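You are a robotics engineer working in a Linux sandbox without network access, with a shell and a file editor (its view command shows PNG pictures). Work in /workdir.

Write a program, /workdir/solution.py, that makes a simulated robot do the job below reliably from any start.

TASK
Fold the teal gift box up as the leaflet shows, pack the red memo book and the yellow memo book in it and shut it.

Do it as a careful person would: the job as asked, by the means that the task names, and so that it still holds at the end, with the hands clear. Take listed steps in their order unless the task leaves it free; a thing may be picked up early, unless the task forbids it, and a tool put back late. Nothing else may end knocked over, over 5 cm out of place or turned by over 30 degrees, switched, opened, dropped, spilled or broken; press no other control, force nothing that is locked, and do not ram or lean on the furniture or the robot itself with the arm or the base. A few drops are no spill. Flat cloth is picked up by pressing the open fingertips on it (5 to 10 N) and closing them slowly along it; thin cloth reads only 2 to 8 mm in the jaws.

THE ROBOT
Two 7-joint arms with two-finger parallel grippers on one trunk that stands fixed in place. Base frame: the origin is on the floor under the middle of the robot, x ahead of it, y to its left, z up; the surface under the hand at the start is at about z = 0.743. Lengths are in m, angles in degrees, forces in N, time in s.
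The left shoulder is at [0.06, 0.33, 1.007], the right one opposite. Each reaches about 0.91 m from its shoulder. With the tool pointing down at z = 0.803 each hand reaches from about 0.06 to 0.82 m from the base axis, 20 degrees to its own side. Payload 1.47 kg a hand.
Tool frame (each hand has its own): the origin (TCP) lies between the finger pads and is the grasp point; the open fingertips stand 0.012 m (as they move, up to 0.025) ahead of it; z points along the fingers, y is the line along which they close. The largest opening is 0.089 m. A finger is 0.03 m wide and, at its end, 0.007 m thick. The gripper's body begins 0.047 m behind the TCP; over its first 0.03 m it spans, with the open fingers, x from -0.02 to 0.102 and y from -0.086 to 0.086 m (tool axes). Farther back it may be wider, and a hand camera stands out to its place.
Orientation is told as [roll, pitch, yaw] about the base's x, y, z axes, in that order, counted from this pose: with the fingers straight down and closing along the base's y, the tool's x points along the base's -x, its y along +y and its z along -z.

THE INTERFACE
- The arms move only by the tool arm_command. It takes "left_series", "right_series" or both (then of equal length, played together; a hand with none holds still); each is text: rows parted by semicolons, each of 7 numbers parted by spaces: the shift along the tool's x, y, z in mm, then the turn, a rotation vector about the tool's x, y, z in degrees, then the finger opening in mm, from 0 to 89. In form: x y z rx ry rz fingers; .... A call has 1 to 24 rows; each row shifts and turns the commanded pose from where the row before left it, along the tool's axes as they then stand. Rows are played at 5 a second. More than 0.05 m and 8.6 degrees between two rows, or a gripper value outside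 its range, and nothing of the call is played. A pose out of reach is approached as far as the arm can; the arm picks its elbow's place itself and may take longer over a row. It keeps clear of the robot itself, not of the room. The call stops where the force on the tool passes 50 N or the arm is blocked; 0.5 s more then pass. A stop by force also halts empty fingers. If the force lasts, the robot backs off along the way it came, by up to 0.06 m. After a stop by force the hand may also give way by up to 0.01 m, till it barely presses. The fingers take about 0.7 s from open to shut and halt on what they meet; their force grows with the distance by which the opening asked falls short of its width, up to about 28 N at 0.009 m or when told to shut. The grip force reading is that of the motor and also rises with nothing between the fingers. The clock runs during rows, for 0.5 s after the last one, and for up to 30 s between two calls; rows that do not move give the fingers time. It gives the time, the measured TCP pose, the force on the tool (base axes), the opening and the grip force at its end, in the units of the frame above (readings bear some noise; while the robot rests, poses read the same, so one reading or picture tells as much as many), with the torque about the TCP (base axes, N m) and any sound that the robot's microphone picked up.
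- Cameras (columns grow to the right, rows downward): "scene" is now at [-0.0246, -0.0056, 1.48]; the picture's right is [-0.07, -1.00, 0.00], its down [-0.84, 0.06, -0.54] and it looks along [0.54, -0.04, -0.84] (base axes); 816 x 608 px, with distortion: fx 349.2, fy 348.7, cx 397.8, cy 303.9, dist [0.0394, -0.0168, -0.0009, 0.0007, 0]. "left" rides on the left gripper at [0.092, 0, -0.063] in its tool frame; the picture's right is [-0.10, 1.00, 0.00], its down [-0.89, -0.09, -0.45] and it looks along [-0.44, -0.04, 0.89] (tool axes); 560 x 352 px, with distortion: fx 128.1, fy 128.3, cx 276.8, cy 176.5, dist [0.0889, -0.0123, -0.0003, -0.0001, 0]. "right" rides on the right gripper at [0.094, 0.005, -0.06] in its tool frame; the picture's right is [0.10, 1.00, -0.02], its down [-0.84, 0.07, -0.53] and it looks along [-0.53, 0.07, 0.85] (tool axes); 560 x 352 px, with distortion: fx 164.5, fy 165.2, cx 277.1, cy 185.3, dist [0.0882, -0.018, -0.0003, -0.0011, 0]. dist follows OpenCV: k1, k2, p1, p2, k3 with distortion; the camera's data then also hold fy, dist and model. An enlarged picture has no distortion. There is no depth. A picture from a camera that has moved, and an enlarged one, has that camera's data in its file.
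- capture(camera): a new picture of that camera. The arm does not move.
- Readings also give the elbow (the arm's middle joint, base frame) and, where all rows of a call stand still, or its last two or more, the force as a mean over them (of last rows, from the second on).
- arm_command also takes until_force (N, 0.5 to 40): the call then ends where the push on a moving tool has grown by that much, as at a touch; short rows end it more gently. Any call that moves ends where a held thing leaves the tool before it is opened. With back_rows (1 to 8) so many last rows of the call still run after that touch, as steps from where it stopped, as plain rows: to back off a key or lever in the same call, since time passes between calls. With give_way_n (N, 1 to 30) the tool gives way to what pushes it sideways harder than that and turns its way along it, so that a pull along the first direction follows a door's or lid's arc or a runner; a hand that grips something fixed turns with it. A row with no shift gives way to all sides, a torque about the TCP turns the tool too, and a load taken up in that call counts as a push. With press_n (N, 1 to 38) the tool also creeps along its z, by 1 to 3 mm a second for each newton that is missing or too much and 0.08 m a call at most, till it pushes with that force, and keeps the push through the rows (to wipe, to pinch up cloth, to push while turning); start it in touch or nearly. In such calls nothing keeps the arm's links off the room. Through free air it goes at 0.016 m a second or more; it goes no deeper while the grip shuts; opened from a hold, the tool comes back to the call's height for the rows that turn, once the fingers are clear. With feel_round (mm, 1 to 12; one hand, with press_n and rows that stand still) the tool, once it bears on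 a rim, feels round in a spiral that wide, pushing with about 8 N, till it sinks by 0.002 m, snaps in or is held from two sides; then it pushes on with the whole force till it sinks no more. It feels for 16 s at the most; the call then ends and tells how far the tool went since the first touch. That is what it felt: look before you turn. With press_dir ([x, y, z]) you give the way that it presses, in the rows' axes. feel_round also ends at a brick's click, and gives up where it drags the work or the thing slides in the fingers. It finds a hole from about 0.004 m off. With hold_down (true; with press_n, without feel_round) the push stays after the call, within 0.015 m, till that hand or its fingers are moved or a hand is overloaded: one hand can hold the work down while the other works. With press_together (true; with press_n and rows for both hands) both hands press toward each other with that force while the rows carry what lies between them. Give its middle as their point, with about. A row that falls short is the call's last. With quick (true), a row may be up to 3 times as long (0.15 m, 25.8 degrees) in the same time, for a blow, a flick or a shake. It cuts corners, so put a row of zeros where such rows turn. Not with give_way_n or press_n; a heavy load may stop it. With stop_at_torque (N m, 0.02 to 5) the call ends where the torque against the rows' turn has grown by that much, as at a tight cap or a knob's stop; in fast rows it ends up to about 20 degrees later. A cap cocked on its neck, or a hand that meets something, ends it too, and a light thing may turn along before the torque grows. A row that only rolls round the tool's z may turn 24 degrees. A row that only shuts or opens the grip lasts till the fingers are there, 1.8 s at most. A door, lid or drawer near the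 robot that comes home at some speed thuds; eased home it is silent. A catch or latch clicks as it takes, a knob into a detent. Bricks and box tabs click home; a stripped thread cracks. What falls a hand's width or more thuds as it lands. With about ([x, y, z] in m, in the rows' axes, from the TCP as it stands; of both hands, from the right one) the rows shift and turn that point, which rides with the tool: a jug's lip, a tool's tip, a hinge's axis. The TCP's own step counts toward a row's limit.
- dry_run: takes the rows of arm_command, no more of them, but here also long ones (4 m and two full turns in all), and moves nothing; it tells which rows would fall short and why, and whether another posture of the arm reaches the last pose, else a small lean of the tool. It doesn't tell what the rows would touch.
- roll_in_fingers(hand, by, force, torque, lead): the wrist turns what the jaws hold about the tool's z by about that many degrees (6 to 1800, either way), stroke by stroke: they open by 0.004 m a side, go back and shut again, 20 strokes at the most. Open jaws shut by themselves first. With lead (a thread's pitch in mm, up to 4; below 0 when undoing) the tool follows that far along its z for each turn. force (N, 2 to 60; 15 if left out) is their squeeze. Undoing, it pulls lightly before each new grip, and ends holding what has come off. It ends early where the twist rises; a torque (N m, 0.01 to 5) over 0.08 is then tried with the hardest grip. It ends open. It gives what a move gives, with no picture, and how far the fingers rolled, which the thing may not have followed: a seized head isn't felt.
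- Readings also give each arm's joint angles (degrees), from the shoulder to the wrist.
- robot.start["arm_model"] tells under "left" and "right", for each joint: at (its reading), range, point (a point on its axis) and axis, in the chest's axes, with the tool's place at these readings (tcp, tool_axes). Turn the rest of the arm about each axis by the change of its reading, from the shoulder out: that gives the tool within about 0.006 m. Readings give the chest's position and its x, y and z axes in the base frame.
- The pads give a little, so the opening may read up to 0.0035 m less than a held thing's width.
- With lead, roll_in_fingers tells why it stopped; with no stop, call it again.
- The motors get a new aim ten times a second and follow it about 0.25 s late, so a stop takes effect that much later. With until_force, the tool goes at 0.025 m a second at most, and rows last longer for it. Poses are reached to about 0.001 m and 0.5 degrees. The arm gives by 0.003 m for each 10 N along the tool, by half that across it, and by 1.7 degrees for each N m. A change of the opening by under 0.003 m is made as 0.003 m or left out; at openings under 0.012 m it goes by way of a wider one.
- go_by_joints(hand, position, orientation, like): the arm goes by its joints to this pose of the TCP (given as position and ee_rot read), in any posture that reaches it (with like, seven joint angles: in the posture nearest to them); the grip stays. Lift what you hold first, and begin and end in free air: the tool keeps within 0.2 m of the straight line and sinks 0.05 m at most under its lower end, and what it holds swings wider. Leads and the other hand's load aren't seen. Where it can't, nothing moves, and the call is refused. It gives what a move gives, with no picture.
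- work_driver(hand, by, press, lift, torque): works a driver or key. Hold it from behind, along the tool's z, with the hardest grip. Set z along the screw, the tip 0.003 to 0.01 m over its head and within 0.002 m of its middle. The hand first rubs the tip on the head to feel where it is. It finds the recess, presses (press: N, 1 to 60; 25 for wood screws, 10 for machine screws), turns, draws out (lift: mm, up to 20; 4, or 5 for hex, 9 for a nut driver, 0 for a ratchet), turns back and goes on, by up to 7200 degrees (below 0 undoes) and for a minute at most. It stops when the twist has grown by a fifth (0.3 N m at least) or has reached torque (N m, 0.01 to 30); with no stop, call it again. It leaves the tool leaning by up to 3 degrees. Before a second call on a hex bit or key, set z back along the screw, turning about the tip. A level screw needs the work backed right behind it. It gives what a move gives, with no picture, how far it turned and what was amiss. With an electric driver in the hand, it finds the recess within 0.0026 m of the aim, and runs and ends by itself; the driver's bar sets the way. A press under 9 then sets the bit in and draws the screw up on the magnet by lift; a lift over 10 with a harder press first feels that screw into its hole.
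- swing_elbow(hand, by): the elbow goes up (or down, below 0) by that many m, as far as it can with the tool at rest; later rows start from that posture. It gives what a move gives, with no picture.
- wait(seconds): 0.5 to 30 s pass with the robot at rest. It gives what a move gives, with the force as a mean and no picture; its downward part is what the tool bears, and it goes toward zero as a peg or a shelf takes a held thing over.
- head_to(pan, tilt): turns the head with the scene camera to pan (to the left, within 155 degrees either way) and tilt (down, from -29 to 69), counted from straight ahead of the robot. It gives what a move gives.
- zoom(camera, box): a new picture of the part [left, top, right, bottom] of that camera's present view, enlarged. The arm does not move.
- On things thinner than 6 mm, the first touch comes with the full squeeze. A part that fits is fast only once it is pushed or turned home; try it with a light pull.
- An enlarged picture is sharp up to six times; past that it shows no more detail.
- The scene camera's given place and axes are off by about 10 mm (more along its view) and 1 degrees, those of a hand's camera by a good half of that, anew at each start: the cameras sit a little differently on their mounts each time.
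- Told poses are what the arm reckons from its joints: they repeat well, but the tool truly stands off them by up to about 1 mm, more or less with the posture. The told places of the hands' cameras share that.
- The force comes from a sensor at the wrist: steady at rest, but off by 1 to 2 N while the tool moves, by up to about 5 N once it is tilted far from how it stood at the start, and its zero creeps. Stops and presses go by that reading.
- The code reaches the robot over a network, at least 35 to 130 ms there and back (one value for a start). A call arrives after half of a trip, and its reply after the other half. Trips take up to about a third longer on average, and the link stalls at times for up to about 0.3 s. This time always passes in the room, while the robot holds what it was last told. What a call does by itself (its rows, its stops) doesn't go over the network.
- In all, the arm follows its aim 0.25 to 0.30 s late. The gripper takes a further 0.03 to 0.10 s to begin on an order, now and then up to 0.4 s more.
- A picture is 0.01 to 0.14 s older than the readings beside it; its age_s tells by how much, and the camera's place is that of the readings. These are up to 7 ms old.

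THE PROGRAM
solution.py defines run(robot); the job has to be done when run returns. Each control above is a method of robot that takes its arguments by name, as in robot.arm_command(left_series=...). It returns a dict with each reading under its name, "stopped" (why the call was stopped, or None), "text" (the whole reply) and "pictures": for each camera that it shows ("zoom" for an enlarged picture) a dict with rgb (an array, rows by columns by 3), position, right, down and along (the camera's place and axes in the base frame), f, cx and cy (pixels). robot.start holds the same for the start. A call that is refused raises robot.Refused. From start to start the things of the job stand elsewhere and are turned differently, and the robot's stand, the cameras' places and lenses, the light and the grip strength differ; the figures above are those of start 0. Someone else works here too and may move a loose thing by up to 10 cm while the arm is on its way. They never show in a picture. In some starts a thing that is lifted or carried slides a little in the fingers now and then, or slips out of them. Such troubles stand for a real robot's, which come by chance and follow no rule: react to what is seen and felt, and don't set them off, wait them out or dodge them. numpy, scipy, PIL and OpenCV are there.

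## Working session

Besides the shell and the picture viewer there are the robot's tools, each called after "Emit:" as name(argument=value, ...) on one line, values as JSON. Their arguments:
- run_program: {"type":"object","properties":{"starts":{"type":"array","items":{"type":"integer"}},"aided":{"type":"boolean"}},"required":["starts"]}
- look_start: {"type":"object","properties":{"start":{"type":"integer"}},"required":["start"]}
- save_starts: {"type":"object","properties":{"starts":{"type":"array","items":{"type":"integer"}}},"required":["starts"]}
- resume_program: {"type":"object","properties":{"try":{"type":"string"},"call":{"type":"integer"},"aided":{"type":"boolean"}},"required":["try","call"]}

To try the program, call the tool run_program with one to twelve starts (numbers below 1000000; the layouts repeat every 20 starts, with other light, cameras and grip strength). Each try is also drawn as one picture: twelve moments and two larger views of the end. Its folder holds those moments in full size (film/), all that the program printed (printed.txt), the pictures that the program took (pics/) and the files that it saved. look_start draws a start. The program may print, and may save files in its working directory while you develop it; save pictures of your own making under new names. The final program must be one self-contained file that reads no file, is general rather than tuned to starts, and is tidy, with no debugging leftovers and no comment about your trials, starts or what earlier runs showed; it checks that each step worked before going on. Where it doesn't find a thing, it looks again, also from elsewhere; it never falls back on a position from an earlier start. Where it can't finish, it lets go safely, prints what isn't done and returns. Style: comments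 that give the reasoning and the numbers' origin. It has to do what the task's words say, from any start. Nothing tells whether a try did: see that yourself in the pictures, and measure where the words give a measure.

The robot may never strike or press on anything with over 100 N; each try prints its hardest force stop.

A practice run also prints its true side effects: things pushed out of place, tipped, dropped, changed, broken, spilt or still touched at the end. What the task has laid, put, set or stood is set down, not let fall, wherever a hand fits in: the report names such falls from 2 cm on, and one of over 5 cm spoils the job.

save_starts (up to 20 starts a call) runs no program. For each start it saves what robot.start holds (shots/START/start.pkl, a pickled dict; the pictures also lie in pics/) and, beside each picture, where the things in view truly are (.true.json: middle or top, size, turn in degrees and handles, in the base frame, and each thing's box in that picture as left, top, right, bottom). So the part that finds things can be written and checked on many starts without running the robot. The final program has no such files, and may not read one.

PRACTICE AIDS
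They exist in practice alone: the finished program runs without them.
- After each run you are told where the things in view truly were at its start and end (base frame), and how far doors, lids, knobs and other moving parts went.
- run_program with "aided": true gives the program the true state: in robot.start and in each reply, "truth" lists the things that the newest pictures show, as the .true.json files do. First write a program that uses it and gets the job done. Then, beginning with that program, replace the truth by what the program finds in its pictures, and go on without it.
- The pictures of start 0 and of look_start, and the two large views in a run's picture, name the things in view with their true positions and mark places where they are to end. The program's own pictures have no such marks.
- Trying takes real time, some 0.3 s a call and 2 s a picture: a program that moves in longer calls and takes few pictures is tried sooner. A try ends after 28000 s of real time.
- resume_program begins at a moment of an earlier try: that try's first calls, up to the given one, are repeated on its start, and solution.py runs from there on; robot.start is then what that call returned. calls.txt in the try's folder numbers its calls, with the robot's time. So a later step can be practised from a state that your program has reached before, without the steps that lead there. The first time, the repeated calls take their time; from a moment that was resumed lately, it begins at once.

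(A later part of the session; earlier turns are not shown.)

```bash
        middle = shifted if place[1, 3] > start[1, 3] else turned
        self.rig.move({hand: [hand.at(start, (*self.flap_spot(hand, start, middle, place), z))
                              for z in (60, CARD + 4)] for hand in hands})
        self.rig.move({hand: [hand.moved(-9 * Z)] for hand in hands}, step=1.5)       # 5 mm deep make 14 N
        path = []
        for a, b in (start, middle), (middle, place):
            distance, angle = apart(a, b)
            path += [level(*(a + part * (b - a))[:3, 3], heading_of(a) + part * heading_of(inv(a) @ b))
                     for part in np.linspace(0, 1, int(max(distance / 6, angle / 2)) + 2)[1:]]
        self.rig.move({hand: [(box @ inv(start) @ hand.aim, 0) for box in path] for hand in hands})
        self.rig.move({hand: [hand.moved(60 * Z)] for hand in hands})
        self.eyes.expect(place)
        for hand in hands:
            self.go_home(hand)
        self.eyes.look()

    def pull_free(self):
        """Where the board may lie on the blank, hold it by the farther book and pull the blank out."""
        outline = np.c_[EDGE_POINT, 0 * EDGE_PANEL]
        nearest = min(outline, key=lambda point: self.eyes.room(self.box, [point]))
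        clear = 75        # half the board's width, and a book may lie 20 mm off its middle
        if self.angle('back') > 10 or self.eyes.room(self.box, [nearest]) > clear:
            return
        hand, holder, left = self.hands[LEFT], self.hands[RIGHT], self.place[:3, 1]
        cover = max(map(cover_frame, self.eyes.books.values()),
                    key=lambda frame: apart(frame, self.box @ shift(*nearest))[0])
        u = np.clip(nearest[0], 0, 200)       # in line with the board's drag
        self.rig.move({hand: [hand.at(self.box, (u, 45, z)) for z in (60, CARD + 4)],
                       holder: [holder.at(shift(*cover[:3, 3]), (0, 0, z)) for z in (60, 15)]})
        holder.touch_down(30)
        holder.press_down(6)
        hand.go(hand.moved(-15 * Z), step=1.5)        # 11 mm deep make 30 N
        hand.go(hand.moved(80 * left), step=6)
        self.go_home(hand, hand.moved(70 * Z))
        holder.lift(40)
        self.go_home(holder)
        self.eyes.expect(shift(*70 * left) @ self.box)        # the arm gives by the rest
        self.eyes.look()
        check(self.eyes.room(self.box, outline) > clear, 'the blank does not come out from under the board')

    # ---- front wall, back wall and ears

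    def pry(self, hand, at, length, bite):
        """Lift a flat panel of this length by its cut edge, with the narrow side of the shut fingers.

        at(radius, z, lean) is the waypoint with that side so far from the crease.
        Aiming bite mm into the edge pushes on it with about 2 N a mm.  A first
        stroke lifts it by friction, which doesn't last, but leaves it a
        millimetre off the table; the second gets the fingers' corner under it
        and leans back like a scoop.  Gives the waypoint for any further angle.
        """
        hand.go(at(length + 7, 50, 2), at(length + 7, 6, 2))      # 2 degrees put the leading corner lowest
        check(hand.touch_down(10), 'there is no table beside the card')
        table = hand.tip(1)[2] - self.box[2, 3] - 0.9     # so deep that the arm's wobble leaves no gap

        def under(angle):
            cos, sin = cos_sin(angle)
            radius = length - np.interp(angle, [0, 15, 30, 50, 80], [bite, bite - 0.5, 3.7, 4.7, 12])
            return at(radius * cos + sin, table + radius * sin,
                      np.interp(angle, [2, 16, 60, 90], [2, -15, -15, 0]))

        beside = at(length + 5, table, 2)
        hand.go(beside, under(0), at(length - bite, 9, 2), at(length + 5, 9, 2), beside, under(0), step=2.5)
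        hand.go(*map(under, sweep(0, 24, 2)), step=4)
        return under

    def raise_front(self):
        """Pry the front wall up, beside its notch, far enough for a finger to get under it."""
        self.hold('floor', RIGHT)     # held anywhere else, the floor would rise with the wall
        hand, box = self.hands[LEFT], self.box

        def at(radius, z, lean):
            return hand.at(box, (-HALF_U - radius, -25, z), 0, lean, 0, edge=1)

        hand.go(hand.at(box, (-130, 80, 110)))
        under = self.pry(hand, at, WALL, bite=6)
        hand.go(*map(under, sweep(24, 72)), step=6)       # farther on, the hands would meet
        self.go_home(hand, at(WALL + 10, 40, 2), at(WALL + 10, 80, 2))
        self.check_crease('front', 33, least=20)

    def crease_back(self):
        """Fold the back wall's crease by swinging the floor over it.

        The back wall has no free edge, and the lid's crease is too weak to lift
        it by.  So the lid is held flat, and the front wall is the floor's handle.
        """
        if self.angle('back') > 55:
            return
        self.hold('floor', RIGHT)
        hand, holder = self.hands[LEFT], self.hands[RIGHT]

        def astride(u, z, opening):
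            return hand.at(self.box, (u, 30, z), INWARD, opening=opening)

        def swung(angle, slack=0):
            """With slack, the way runs a little inside the arc, so as not to pull the lid from its hold."""
            cos, sin = cos_sin(angle)
            radius = 2 * HALF_U - slack * np.interp(angle, [0, 8, 30, 90], [0, 3, 2, 0])
            return astride(HALF_U - radius * cos, radius * sin + 20, 0)

        # The inner finger stands still behind the crease while the outer one raises the wall against it.
        hand.go(astride(-80, 90, 70), astride(-80, 20, 70))
        hand.go(*[astride(-47 - opening / 2, 20, opening) for opening in sweep(70, 13)])
        self.pinch(hand)
        self.let_go()

        # Draw the blank toward the robot till the right hand reaches the lid.
        # It may stay nearer afterwards, as only the floor now needs the table.
        square = pose(self.eyes.table_edge[:3, :3], self.box[:3, 3])
        depth = (inv(self.eyes.table_edge) @ square)[0, 3]
        self.place = square @ shift(-np.clip(square[0, 3] - 430, 0, depth - 70))
        for nearer in sweep(0, depth + 25, 10):
            self.eyes.expect(square @ shift(-nearer) @ turn(-min(nearer / 4, 12) * Z), front=90)
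            if holder.reaches(holder.at(self.box, (205, 45, 50), INWARD, 45)[0]):
                break
        hand.go(swung(0), step=8)

        rising, falling = [swung(angle, 1) for angle in sweep(0, 147, 4)], list(map(swung, sweep(147, 88)))
        self.hold('flat lid', RIGHT)
        hand.go(*rising)
        self.rig.wait(DWELL)
        hand.go(*falling)     # to where the crease rests, so that the lid doesn't spring up
        self.let_go()
        self.eyes.expect(self.place, back=70)     # the lid's weight pulls the wall back a little
        hand.go(*map(swung, sweep(88, 0, 4)), step=10)

        leaving = [astride(-HALF_U, 20, 20), astride(-HALF_U, 20, 20), astride(-75, 25, 50),
                   astride(-75, 80, 50), hand.at(self.box, (-75, 200, 120), INWARD, 20)]
        self.hold('flap', RIGHT)
        self.go_home(hand, *leaving)
        self.eyes.expect(front=42)
        self.check_crease('back', 70, least=55)

    def crease_front(self):
        """Push the front wall over, 42 mm from its crease, till its ears lie on the side flaps."""
        self.hold('flap', RIGHT)
        hand, box = self.hands[LEFT], self.box

        def pushing(angle):
            cos, sin = cos_sin(angle)
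            off = HALF_FINGER * abs(sin) + 3 * abs(cos)       # from the card to the fingertips' middle
            return hand.at(box, (-HALF_U - 42 * cos - off * sin, 40, 42 * sin - off * cos), 0, LOW, 100)

        before = [hand.at(box, (-125, v, z), 0, LOW) for v, z in ((160, 100), (55, 80), (55, 30))]
        hand.go(*before, pushing(45))
        hand.go(*map(pushing, sweep(45, 148)), step=6)
        self.rig.wait(DWELL)
        self.go_home(hand, *map(pushing, sweep(140, 65, 10)), before[0])
        self.check_crease('front', 84, least=72)

    def fold_ear(self, side, end):
        """Fold in an ear of the front (end -1) or back (end 1) wall.

        It is pushed 33 mm from its crease and only 13 mm above the wall's, so
        that the wall stays up.  Half the dwell leaves it at about 80 degrees,
        and the outer wall does the rest; past 90 it would block the inner wall.
        """
        self.hold('flap', -side)
        hand, box = self.hands[side], self.box

        def pushing(angle):
            cos, sin = cos_sin(angle)
            swing = np.interp(angle, [60, 150], [0, 20 if end > 0 else 0])     # keeps the hand off the wing
            # Near the right angle the touch passes from one edge of the fingers to the other.
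            u = end * (55 - 33 * sin + 16 * np.clip(3 * cos, -1, 1))
            return hand.at(box, (u, EAR_V + 33 * cos + 3, 13), swing, LOW, 90 + swing)

        def outside(u, v, z):
            return hand.at(box, (u, v, z), 0, LOW)

        hand.go(outside(end * 85, 190, 60), outside(end * 85, 150, 40), pushing(-15))
        hand.go(*map(pushing, sweep(-15, 145, 8)), step=7)
        self.rig.wait(DWELL / 2)
        self.go_home(hand, *map(pushing, sweep(140, 60, 20)), outside(0, 150, 25))
        self.check_crease(f'{SIDE[side]} {"back" if end > 0 else "front"} ear', 80, least=62)

    # ---- side walls

    def raise_side(self, side):
        """Pry up a side flap and push it against the ears; it then rests at about 50 degrees."""
        self.hold('flap' if side == RIGHT else 'wall', -side)     # for the second, no flat flap is left
        hand, box = self.hands[side], self.box

        def at(radius, z, lean):
            u = np.interp(z, [25, 60], [0, -15])      # keeps the hand off the wing
            return hand.at(box, (u, INNER_V + radius, z), INWARD, -lean, edge=1)

        def pushing(angle):
            """Prying bends the soft inner crease; from there on the whole flap turns about the outer one."""
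            cos, sin = cos_sin(angle)
            radius = np.interp(angle, [11, 20, 45, 85], [110.5, 107, 98, 85])
            return at(HALF_V - INNER_V + radius * cos + sin, radius * sin,
                      -np.interp(angle, [11, 16, 45, 90], [15, 45, 45, 15]))

        self.pry(hand, at, FLAP_V - INNER_V, bite=5)
        hand.go(*map(pushing, [*sweep(11, 20, 2), *sweep(20, 100)]), step=10)
        self.rig.wait(DWELL / 2)
        self.go_home(hand, hand.at(box, (-15, 175, 80), INWARD, 15, edge=1))
        self.check_crease(SIDE[side] + ' outer', 50, least=30)

    def right_back_wall(self, hand):
        """A back wall that leans out lifts its ears into the ridges' way: push it up from behind."""
        def behind(u, v):
            return hand.at(self.box, (u, v, 115), 0, LOW)

        hand.go(behind(150, 190), behind(150, 100))
        hand.go(behind(63, 100), step=8)
        self.rig.wait(3)
        hand.go(behind(100, 100), behind(100, 190), behind(30, 210))
        self.eyes.expect(back=81)

    def roll_side(self, side):
        """Roll the inner wall over the ears and down, till its tabs click into the floor."""
        # With the flaps up the box needs less room, and can come nearer to the middle.
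        room = self.eyes.room(self.place, [(0, 0, 0)]) - 255
        self.place = self.place @ shift(y=-np.clip(self.place[1, 3] - 120, 0, max(room, 0)))
        self.slide(-side)
        hand, box, name = self.hands[side], self.box, SIDE[side]
        if self.angle('back') < 84:
            self.right_back_wall(hand)

        def inner(v, z, lean):
            """By the fingers' edge that faces the middle of the box."""
            return hand.at(box, (0, v, z), INWARD, lean, edge=1)

        def outer(v, z, lean=0):
            return hand.at(box, (0, v, z), INWARD, lean, edge=-1)

        def raising(angle):
            cos, sin = cos_sin(angle)
            radius = np.interp(angle, [25, 45, 90], [100, 85, 72])
            return inner(HALF_V + radius * cos + sin, radius * sin, np.interp(angle, [45, 90], [45, 15]))

        def rolling(angle):
            """Within 10 mm of the ridge, a push folds both its creases; farther out, only the second."""
            cos, sin = cos_sin(angle)
            up, over = (INNER_V - RIDGE_V) * np.array(cos_sin(np.interp(angle, [0, 30, 105], [0, 16, 90])))
            radius, top = 10 if angle < 48 else 8, RIDGE_V - HALF_V + CARD / 2
            return inner(HALF_V - over - radius * sin + cos, top + up + radius * cos + sin,
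                         np.interp(angle, [0, 48, 80], [15, 0, -14]))

        clear = hand.at(box, (-20, 200, 130), INWARD, 20)
        if self.angle(name + ' outer') < 80:
            hand.go(inner(200, 110, 45), raising(25), *map(raising, sweep(45, 90, 8)))
            hand.go(*map(rolling, sweep(0, 105, 8)), step=3)
            # Held down, the ridge sets, and slowly draws the back wall up by its ear.
            hand.go(inner(67, 54, -14), inner(67, 48, -14), step=1)
            self.rig.wait(DWELL + 2)
            hand.go(inner(67, 57, -14), inner(50, 55, -8), outer(66, 57), outer(55, 52), outer(50, 45),
                    outer(50, 30), step=4)
        else:
            hand.go(clear, inner(65, 110, -5), outer(50, 70))
        # The tabs scrape over the floor, which takes about 14 N at the wall's
        # foot; a press on the ridge then sinks them into their slots.
        for force in (15, 19, 23):
            hand.go(outer(52, 18), outer(62, 9), step=4)
            hand.go(outer(70, 9, -4), outer(105, 13, -6), step=2, until_force=force)
            self.rig.wait(2)
            hand.go(outer(55, 15), outer(55, 70), inner(65, 70, -5), inner(65, 60, -5), step=12)
            hand.go(inner(65, 48, -5), step=2)
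            hand.go(inner(65, 70, -5))
            if self.rig.clicks:
                break
            hand.go(outer(50, 70))
        self.go_home(hand, inner(65, 110, -5), clear)

        locked = [f'{name} {part}' for part in ('outer', 'ridge', 'inner', 'front ear', 'back ear')]
        if self.angle(SIDE[-side] + ' inner') > 45:
            locked += ['front', 'back']
        self.eyes.expect(**{'back': 87, **dict.fromkeys(locked, 90)})
        check(self.rig.clicks, 'the tabs did not click into their slots')
        self.eyes.creases = [crease for crease in self.eyes.creases if crease not in locked]
        self.eyes.look()
        self.rig.clicks = 0

    # ---- packing

    def pack(self, count):
        """Bring the number of books in the box up to count."""
        if len(self.packed) == count:
            return
        hand, self.taken_from = self.hands[RIGHT], None
        # First a book that has slipped into the box, else one with room for the fingers.
        books = [self.find_book(colour) for colour in BOOKS if colour not in self.packed]
        book = max(books, key=lambda book: (self.is_inside(book), min(self.finger_room(book), 20)))
        if not self.is_inside(book):
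            self.make_room()
        self.let_go()
        self.pick_book(book)
        self.lay_in(self.bring_over())
        self.packed.append(book['colour'])
        del self.eyes.books[book['colour']]
        self.go_home(hand, hand.at(self.box, (-40, 230, 130), -150, 12, 180))

    def find_book(self, colour):
        """Look with the scene camera, and failing that with the hand's from several places."""
        hand = self.hands[RIGHT]
        hand.go(self.aside(hand))
        book = self.eyes.see_book(colour, self.eyes.table_view())
        for place in ((400, 300), (550, 300), (550, 100), (400, 100)):
            if not book:
                hand.go(hand.at(shift(z=self.box[2, 3]), (*place, 260), -150, opening=89))
                book = self.eyes.see_book(colour, self.eyes.view(hand.name))
        check(book, f'the {colour} book was not found')
        return book

    def is_inside(self, book):
        return np.all(np.abs((inv(self.box) @ cover_frame(book))[:2, 3]) < (HALF_U, HALF_V))

    def finger_room(self, book):
        """The gap to the other book, beside the middle of this one's long sides."""
        gaps = [50]
        for colour, other in self.eyes.books.items():
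            if colour != book['colour']:
                rim = Cover.RIM * (other['length'] + SPIRAL, other['width'] + 4, 0)
                along, across, _ = np.abs(apply(inv(cover_frame(book)) @ cover_frame(other), rim)).T
                gaps += list(across[along < 2 * HALF_FINGER] - book['width'] / 2)
        return min(gaps)

    def make_room(self):
        """Over a book, the hand's camera needs 160 mm to the tip of the lid's right wing."""
        hand, start = self.hands[RIGHT], self.place
        while (self.eyes.room(self.place, [(HALF_U, -121, 0)]) < 160
               and hand.reaches(hand.at(self.place, (0, -10, 100), -180, 12, 180)[0])):
            self.place = self.place @ shift(y=10)
        if self.place is not start:
            self.slide(LEFT)

    def over_book(self, cover, height, wider, lean=12):
        """So far above the grip on a book, with the jaws so much wider than it.

        The grip takes the upper 11 mm of the long sides.  The lean keeps the
        gripper's rear block off the open lid when the book is laid in.
        """
        width = self.book['width']
        return self.hands[RIGHT].at(cover, (-8, 0, height - 11), -180, lean, 180, width)[0], width + wider

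    def pick_book(self, book):
        """Measure the book from two heights, which also gives its own, and grip it."""
        hand = self.hands[RIGHT]
        for _ in range(ATTEMPTS):
            # Of the two ways round, take the one within the wrist's range, and lean less if reach asks it.
            least = heading_of(self.box) - 90 if self.is_inside(book) else -170
            self.book = book = {**book, 'heading': (book['heading'] - least) % 180 + least}
            lean = next((lean for lean in sweep(12, -4, 2)
                         if hand.reaches(self.over_book(cover_frame(book), 130, 0, lean)[0])), -6)
            views = []
            for height in (130, 45):
                hand.go(self.over_book(cover_frame(book), height, 16, lean))
                views.append(self.eyes.view(hand.name))
            spread = {'x': 6, 'y': 6, 'z': 5, 'heading': 5, 'length': 4, 'width': 3}
            book = fit(book, views, spread, (10, 7, 5, 3), Cover)
            if min(Cover(book, view, 4).match for view in views) > 0.55:
                break
            hand.go(hand.moved(85 * Z))       # it may have been moved meanwhile
            book = self.find_book(book['colour'])
        else:
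            raise Trouble(f'the {book["colour"]} book cannot be made out from close by')
        self.book, cover = book, cover_frame(book)
        book['spiral'] = spiral_end(book, views[0])
        wider = np.clip(2 * (self.finger_room(book) - 13), 7, 16)     # with its rib a finger is 12 mm thick
        hand.go(self.over_book(cover, 18, wider, lean))
        hand.go(self.over_book(cover, 0, wider, lean), step=3, until_force=4)
        check(hand.tip()[2] < book['z'] - 3.5, 'a finger came down on something')
        hand.grip(*[book['width'] + SQUEEZE] * 4)
        self.taken_from = hand.pose()

    def has_book(self):
        """The pads give by up to 3.5 mm; empty jaws close by the whole squeeze."""
        return self.taken_from is not None and abs(self.hands[RIGHT].width() - self.book['width']) < 5

    def carry(self, *way, **options):
        self.hands[RIGHT].go(*way, **options)
        check(self.has_book(), 'the book is not in the fingers')

    def set_book_back(self):
        hand = self.hands[RIGHT]
        rise = max(self.taken_from[2, 3] + 90 - hand.aim[2, 3], 0)
        hand.go(hand.moved(rise * Z), *[(shift(z=z) @ self.taken_from, hand.opening) for z in (90, 15)])
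        hand.touch_down(18, 3)

    def bring_over(self):
        """Carry the book over the box; gives the point on the floor for the middle of its cover.

        It travels low for as long as it can, in case it slips, and is turned
        290 mm beside the box, where the hand's camera clears the wing.
        """
        hand = self.hands[RIGHT]
        self.carry(hand.moved((70 if self.is_inside(self.book) else 30) * Z), step=8)
        too_near = max((inv(self.box) @ hand.aim)[1, 3] + 290, 0)
        self.carry(hand.moved(-too_near * self.box[:3, 1]),
                   self.over_book(self.box @ shift(-30, -290), 60, SQUEEZE))
        self.eyes.look()
        bed = (2.5 - self.book['spiral'] * SPIRAL / 2) * X        # 2.5 mm leave room for the tuck flap
        stops = [(-20, -160, 60), (-20, -130, 95), (-20, 0, 95), (bed[0], 0, 86)]
        self.carry(*[self.over_book(self.box @ shift(u, v), z, SQUEEZE) for u, v, z in stops])
        return bed

    def lay_in(self, bed):
        """Lower the book onto the pile and let go of it there.

        It has only a few mm to spare lengthwise and may have slid in the
        fingers, so book and box are measured anew in one picture.
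        """
        hand, book = self.hands[RIGHT], self.book
        view, cover = self.eyes.view(hand.name), hand.pose() @ inv(self.taken_from) @ cover_frame(book)
        book.update(zip('xyz', cover[:3, 3]), heading=heading_of(cover), pitch=-np.degrees(cover[2, 0]))
        spread = {'x': 5, 'y': 2, 'z': 3, 'heading': 1, 'pitch': 5}
        book.update(fit(book, [view], spread, (10, 7, 5, 3), Cover))
        self.eyes.state = fit(self.eyes.state, [view], {'x': 3, 'y': 3, 'heading': 2}, (10, 6, 3, 2))
        # Book and fingers hide a part of the outline.
        check(Outline(self.eyes.state, view, 2).match > 0.4, 'the box is not under the book')

        x, y, _ = apply(self.box, bed)
        top = self.box[2, 3] + self.pile + 0.29 * book['width']       # a book's thickness goes with its width
        start = shift(x - book['x'], y - book['y']) @ hand.aim
        for along in (0, -3, 3, -6, 6):       # a touch well above the pile is that of a wall
            self.carry((shift(*along * self.box[:3, 0]) @ start, hand.opening))
            hand.go(hand.moved((top - 6 - book['z']) * Z), step=3, until_force=3)
            if start[2, 3] - hand.pose()[2, 3] > book['z'] - top - 12 - 0.7 * abs(book['pitch']):
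                break
        else:
            raise Trouble('the book does not go down into the box')
        self.taken_from = None
        hand.grip(*[book['width'] + 12] * 3)
        hand.go((start, hand.opening), self.over_book(self.box @ shift(-20), 115, 12))

        book.update(x=x, y=y, z=top, pitch=0)
        view = self.eyes.view(hand.name)
        book.update(fit(book, [view], {'x': 5, 'y': 5, 'z': 3, 'heading': 5}, (10, 7, 5, 3), Cover))
        # The front wall hides the near part of the cover.
        check(Cover(book, view, 4).match > 0.25, 'the book does not lie where it was put')
        self.pile = top - self.box[2, 3]

    # ---- the lid

    def fold_wing(self, side):
        """Fold a wing in like an ear; short of a right angle it would land on the side wall.

        It is pushed about as far from its own crease as from the lid's (35 mm):
        any higher, and the lid would bend back instead.
        """
        self.hold('lid' if side == RIGHT else 'rim', -side)       # a folded wing blocks the grip on the lid
        hand, box = self.hands[side], self.box

        def pushing(angle):
            cos, sin = cos_sin(angle)
            swing = np.interp(angle, [60, 150], [0, 20])
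            crease = np.interp(angle, [60, 110, 150], [52, 61, 65])       # it gives way with the lid
            u, z = crease - 35 * sin + 16 * np.clip(3 * cos, -1, 1), np.interp(angle, [30, 100], [91, 100])
            return hand.at(box, (u, WING_V + 35 * cos, z), swing, LOW, 90 + swing)

        def outside(u, v, z):
            return hand.at(box, (u, v, z), 0, LOW)

        # A lid that isn't held gives way more; and push farther if the wing sprang back before.
        end = (43 if side == RIGHT else 47) + 4 * self.failures
        hand.go(outside(30, 160, 120), outside(100, 160, 120), outside(100, 110, 91))
        hand.go(*map(pushing, sweep(0, 140, 8)), hand.at(box, (end, 42, 100), 20, LOW, 110), step=7)
        self.rig.wait(DWELL)
        self.go_home(hand, *map(pushing, sweep(130, 70, 20)), outside(20, 160, 115))
        self.check_crease(SIDE[side] + ' wing', 95, least=88)

    def fold_tuck(self):
        """Bend the tuck flap forward, 40 mm from its crease; shut bends it the rest of the way."""
        self.hold('lid', LEFT)
        hand, crease = self.hands[RIGHT], self.lid_frame() @ shift(z=LID)

        def at(u, v, z):
            return hand.at(crease, (u, v, z), 0, LOW)

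        def pushing(angle):
            cos, sin = cos_sin(angle)
            off = HALF_FINGER * abs(cos) + 4 * abs(sin)       # from the card to the fingertips' middle
            return at(off * cos - 40 * sin, 30, 40 * cos + off * sin)

        hand.go(at(-40, 160, 50), at(40, 160, 50), at(40, 30, 40))
        hand.go(*map(pushing, sweep(0, 110, 7)), step=8)
        self.rig.wait(DWELL)
        self.go_home(hand, *map(pushing, sweep(110, 55, 15)), at(-40, 160, 50))
        self.check_crease('tuck', 66, least=50)

    def lower_lid(self):
        """Lead the tuck flap in behind the front wall, and the lid down after it.

        By the panels' lengths the flap passes that wall only if it is bent by
        104 degrees when the lid is half down.  So the jaws stand astride the
        flap's crease like a fork: the rear finger pushes the lid while the
        front one keeps the flap at 118.
        """
        self.hold('rim', RIGHT)
        hand, fork = self.hands[LEFT], 40

        def touching(finger, panel, u, lean, opening, **angles):
            """The inner edge of the front (-1) or rear (1) finger on the outside of a panel."""
            frame = inv(self.box) @ panel_frames({**self.eyes.state, **angles})[panel]
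            cos, sin = cos_sin(lean)
            middle = apply(frame, (u, 0, -CARD / 2)) - finger * opening / 2 * np.array([cos, 0, sin])
            return hand.at(self.box, middle, 90, lean, 180, opening)

        def astride(lid, tuck):
            """As far down the flap as it takes for the rear finger to meet the lid, within the pads' length."""
            lean = np.interp(lid, [0, 45, 68], [-15, 5, 22])
            down = min(32, fork * cos_sin(lid - lean)[0] / cos_sin(tuck)[1])
            return touching(-1, 'tuck', TUCK_U + down, lean, fork, lid=lid, tuck=tuck)

        def on_lid(lid):
            """The rear finger alone, with the front one opened past the front wall."""
            return touching(1, 'lid', RIM_U + 64, 0, 70, lid=lid)

        lids = np.linspace(min(self.angle('lid'), 45), 45, 16)
        tucks = np.interp(range(16), [0, 4, 9, 15], [self.angle('tuck'), 85, 92, 118])
        above = shift(z=45) @ astride(lids[0], tucks[0])[0]
        hand.go((shift(*170 * self.box[:3, 1]) @ above, fork), (above, fork))
        hand.go(*map(astride, lids, tucks), step=8)
        hand.go(*[astride(lid, 118) for lid in sweep(45, 68, 2)])
        hand.go(on_lid(71))
        self.let_go()     # the flap is in, and the finger on the rim would now be in the lid's way
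        hand.go(*map(on_lid, sweep(71, 91, 2)))
        self.rig.wait(3)
        hand.go(hand.moved(40 * Z))

    def shut(self):
        """Lower the lid and press it home; the tuck flap springs against the front wall and locks it."""
        hand = self.hands[LEFT]
        if self.angle('lid') < 70:
            self.lower_lid()
        self.let_go()
        hand.go(*[hand.at(self.box, (-40, 0, z), 90) for z in (110, 80)])
        hand.touch_down(30, 12)
        height = hand.tip()[2] - self.box[2, 3]
        self.rig.wait(DWELL)
        self.go_home(hand, hand.moved(60 * Z))
        self.eyes.expect(tuck=88)
        self.check_crease('lid', 90, least=80)
        check(height < WALL + 5, 'the lid does not go right down')

    # ---- the whole

    def steps(self):
        # Both side flaps are raised before one is rolled: rolling pulls the
        # walls upright, and their ears would then stand on a flat flap.
        return [(self.survey,), (self.lay_out,),
                (self.raise_front,), (self.crease_back,), (self.crease_front,),
                *[(self.fold_ear, side, end) for side in SIDE for end in (-1, 1)],
                (self.raise_side, RIGHT), (self.raise_side, LEFT),
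                (self.roll_side, LEFT), (self.roll_side, RIGHT),
                (self.pack, 1), (self.pack, 2),
                (self.fold_wing, RIGHT), (self.fold_tuck,), (self.fold_wing, LEFT), (self.shut,)]

    def attempt(self, step, *arguments):
        """Do a step; after trouble free the hands, look afresh and do it again."""
        for failures in range(ATTEMPTS):
            self.failures = failures
            try:
                if failures:
                    self.back_out()
                    if self.place is not None:
                        self.eyes.look()
                self.put_back()
                step(*arguments)
                return
            except Trouble:
                if failures == ATTEMPTS - 1:
                    raise


def run(robot):
    job = Job(robot)
    steps = job.steps()
    try:
        while steps:
            job.attempt(*steps[0])
            del steps[0]
    except Trouble as trouble:
        with suppress(Trouble):
            job.back_out()
        undone = dict.fromkeys(step.__name__.replace('_', ' ') for step, *_ in steps)
        print(f'Stopped because {trouble}. Not done: {", ".join(undone)}.')
E
python3 - <<'E'
from ed import *
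sub(J,"ATTEMPTS = 4 ","SQUEEZE = -8          # jaws told to close so far into a book hold it with about 26 N\nATTEMPTS = 4 ")
sub(DEV,"_check = Job.check\n","_check = check\n"); sub(DEV,"Job.check = staticmethod(check)\n","")
for f in ('reach.py','mc.py','fp.py'):
    s=open(f).read(); s=s.replace("Hand.elbow_swing=lambda s:0","Hand.is_wound_up=lambda s:False").replace("Job.check=staticmethod(lambda f,w:None)","check=lambda f,w:None"); open(f,'w').write(s)
E
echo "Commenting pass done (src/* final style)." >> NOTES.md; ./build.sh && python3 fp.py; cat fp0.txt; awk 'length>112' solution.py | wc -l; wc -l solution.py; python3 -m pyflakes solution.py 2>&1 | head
```

```text
track [1379.28, 1534.4, 1858.21, 2164.89, 2421.64, 2592.62]
search 310.0 214.47597527321102
red 530.091 1
yellow 476.388 1
track [1379.28, 1534.4, 1858.21, 2164.89, 2421.64, 2592.62]
search 310.0 214.47597527321102
red 530.091 1
yellow 476.388 1
0 203 2162 3111959.6 | 1 202 2173 3177055.6 | 2 202 2180 3200511.9 | 3 202 2160 3145356.5 | 4 202 2185 3309197.1 | 5 211 2245 3243010.1 | 6 201 2140 3117138.8 | 7 201 2161 3019093.2 | 8 202 2173 3223686.0 | 9 211 2239 3164370.8 | 
 0 10 Counter()
1
1638 solution.py
python3.13: No module named pyflakesTraceback (most recent call last):
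  File "/workdir/fp.py", line 47, in <module>
    job.survey(); e.state['z']=z
    ~~~~~~~~~~^^
  File "<string>", line 176, in survey
TypeError: <lambda>() got an unexpected keyword argument 'z_spread'
```

```bash
cd /workdir && cat fp.py && grep -n "lambda" mc.py && awk 'length>112{print FILENAME": "FNR": "length}' solution.py && cat build.sh
```

```text
# reach.py [layouts]: runs the job with perfect vision and an IK model; prints steps that come near limits
import sys; import arm; from tv import *
exec(open('/workdir/src/e_job.py').read())
V=load('074_start61'); W=[m for m in V if 'after' in m][::6]
print('track',[round(float(sum(track(m['state'],mk(m),['front','back','lid','tuck','left wing']).values())),2) for m in W])
st=W[0]['state']; print('search',search(V[0]['state'],mk(V[0]),sweep(-30,30))['x'],find_table_edge(st,mk(V[0]))[0,3])
for c in ('red','yellow'):
    b=spot_book(st,mk(V[1]),c,(520,-100)); b=fit(b,[mk(V[1])],{'x':5,'y':5,'heading':8,'length':5,'width':4},(7,5,3),Cover); print(c,round(b['x']+b['y']+b['heading']+b['width'],3),spiral_end(b,mk(V[1])))

LAY=pickle.load(open('layouts.pkl','rb')); S=pickle.load(open('/workdir/shots/12/start.pkl','rb')); ARM={'left':arm.L,'right':arm.R}
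import traceback
class R:
    start=S; Refused=KeyError
    def __init__(s): s.r={k:v for k,v in S.items() if k!='pictures'}; s.q={h:np.array([0,-25,-23,129,-10,74,-138.]) for h in ARM}; s.log={}
    def sync(s):
        for h in job.hands.values():
            s.r[h.name+'_position']=h.aim[:3,3]/1000; s.r[h.name+'_ee_rot']=Rotation.from_matrix((h.aim@DOWN)[:3,:3]).as_euler('xyz',degrees=True); s.r[h.name+'_gripper_width']=(h.opening+(8 if 40<h.opening<50 else 2))/1000
    def arm_command(s,**k): s.sync(); return {**s.r,'text':'','stopped':'as much as was asked' if 'until_force' in k else None}
    def wait(s,seconds): return {**s.r,'text':'heard: click'}
    def swing_elbow(s,**k): return {**s.r,'text':''}
    def go_by_joints(s,hand,position,orientation,like):
        s.r[hand+'_position']=position; s.r[hand+'_ee_rot']=orientation; return {**s.r,'text':'','stopped':None}
_s=Hand.series; FP=[]; sys.argv[1:]=['10']
def series(h,rows):
    w=[f.name for f in traceback.extract_stack() if f.name in vars(Job)]; w=w[0]+('.'+w[-1] if len(w)>1 else '')
    d=[np.linalg.norm(h.from_shoulder(apply(T,-WRIST*Z))) for T,_ in rows]
    r.log.setdefault((h.name[0].upper(),w),[]).extend([min(d),max(d)])
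    t=_s(h,rows); FP.append(np.array([[*T[:3].ravel(),w] for T,w in rows])); return t
Hand.series=series; Hand.is_wound_up=lambda s:False; Job.has_book=lambda s:True; S['right_joint angles']=[0]*7
class Outline:
    def __init__(s,*a): s.match=1
check=lambda f,w:None; fit=lambda s,*a:s; spiral_end=lambda *a:1
class Cover(Cover):
    def __init__(s,*a): s.match=1

import collections
rng=np.random.default_rng(1); bad=collections.Counter(); N=int(sys.argv[1]); fails=0
for n in range(N):
    L=LAY[n%20]
    if n>=20:
        E=level(rng.uniform(185,295) if rng.random()<.85 else rng.uniform(295,460),0,L['edge'][2,3],rng.uniform(-7,7))
        M=E@shift(y=rng.uniform(10,295)-(inv(L['edge'])@L['box'])[1,3])@inv(L['edge'])
        L=dict(edge=E,box=M@L['box'],books={c:{**k,'x':(M@cover_frame(k))[0,3],'y':(M@cover_frame(k))[1,3],'heading':rng.uniform(0,180)} for c,k in L['books'].items()})
    r=R(); job=Job(r); e=job.eyes; e.expect(L['box'],z=L['box'][2,3]); e.table_edge=L['edge']; e.books=dict(L['books']); e.look=lambda:None; e.view=lambda *a:None; e.see_book=lambda c,v:L['books'][c]
    e.find_blank=e.calibrate=lambda *a:None; z=e.state['z']
    try:
        job.survey(); e.state['z']=z
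        for f,*a in job.steps()[1:]: f(*a)
    except Trouble as x: print('  trouble',x)
    out=['%s %s:%.0f'%(*k,min(v)) for k,v in r.log.items() if min(v)<170]+['%s %s:%.0f'%(*k,max(v)) for k,v in r.log.items() if max(v)>715]
    print(n,len(FP),sum(map(len,FP)),round(sum(np.abs(f).sum() for f in FP),1),end=' | '); FP.clear()
    if 0: print('%d:%.0f-%.0f'%(n,min(map(min,r.log.values())),max(map(max,r.log.values()))),end=' ')
    if out:
        fails+=1; bad.update(o.split(':')[0] for o in out)
        if fails<12: print('\n',n,'edge %.0f %.0f box %.0f %.0f %.0f'%(L['edge'][0,3],heading_of(L['edge']),*L['box'][:2,3],heading_of(L['box'])),*out,end='')
print('\n',fails,N,bad)
23:Hand.series=series; Hand.is_wound_up=lambda s:False; Job.has_book=lambda s:True; S['right_joint angles']=[0]*7
26:check=lambda f,w:None; fit=lambda s,*a:s; spiral_end=lambda *a:1
38:    r=R(); job=Job(r); e=job.eyes; e.expect(L['box'],z=L['box'][2,3]); e.table_edge=L['edge']; e.books=dict(L['books']); e.look=lambda:None; e.view=lambda *a:None; e.see_book=lambda c,v:L['books'][c]
39:    e.find_blank=e.calibrate=lambda *a:None; z=e.state['z']
solution.py: 691: 116
#!/bin/bash
cd /workdir; cat src/a_geom.py src/b_box.py src/c_arms.py src/d_eyes.py src/d_look.py src/e_job.py > solution.py
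if [ "$1" = dev ]; then shift; cat src/z_dev.py "$@" >> solution.py; fi; python3 -m py_compile solution.py
```

```bash
cd /workdir && sed -i 's/e.find_blank=e.calibrate=lambda \*a:None/e.find_blank=e.calibrate=lambda *a,**k:None/' fp.py mc.py reach.py && python3 fp.py > fp1.txt 2>&1; cat fp0.txt; echo ------; cat fp1.txt; sed -n 686,695p solution.py
```

```text
track [1379.28, 1534.4, 1858.21, 2164.89, 2421.64, 2592.62]
search 310.0 214.47597527321102
red 530.091 1
yellow 476.388 1
0 203 2162 3111959.6 | 1 202 2173 3177055.6 | 2 202 2180 3200511.9 | 3 202 2160 3145356.5 | 4 202 2185 3309197.1 | 5 211 2245 3243010.1 | 6 201 2140 3117138.8 | 7 201 2161 3019093.2 | 8 202 2173 3223686.0 | 9 211 2239 3164370.8 | 
 0 10 Counter()
------
track [1379.28, 1534.4, 1858.21, 2164.89, 2421.64, 2592.62]
search 310.0 214.47597527321102
red 530.091 1
yellow 476.388 1
0 203 2162 3111959.6 | 1 202 2173 3177055.6 | 2 202 2180 3200511.9 | 3 202 2160 3145356.5 | 4 202 2185 3309197.1 | 5 211 2245 3243010.1 | 6 201 2140 3117138.8 | 7 201 2161 3019093.2 | 8 202 2173 3223686.0 | 9 211 2239 3164370.8 | 
 0 10 Counter()
def spiral_end(book, view):
    """1 or -1: the end of the cover along which the rings make the picture flicker."""
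    def flicker(end):
        rings = [[(end * (book['length'] / 2 + out), across, 0) for across in sweep(-22, 22, 1)]
                 for out in (-2, 0, 2, 4)]
        return np.abs(np.diff(sample(view.rgb, view.project(book, apply(cover_frame(book), rings))), axis=1)).mean()
    return max((1, -1), key=flicker)


class Eyes:
```

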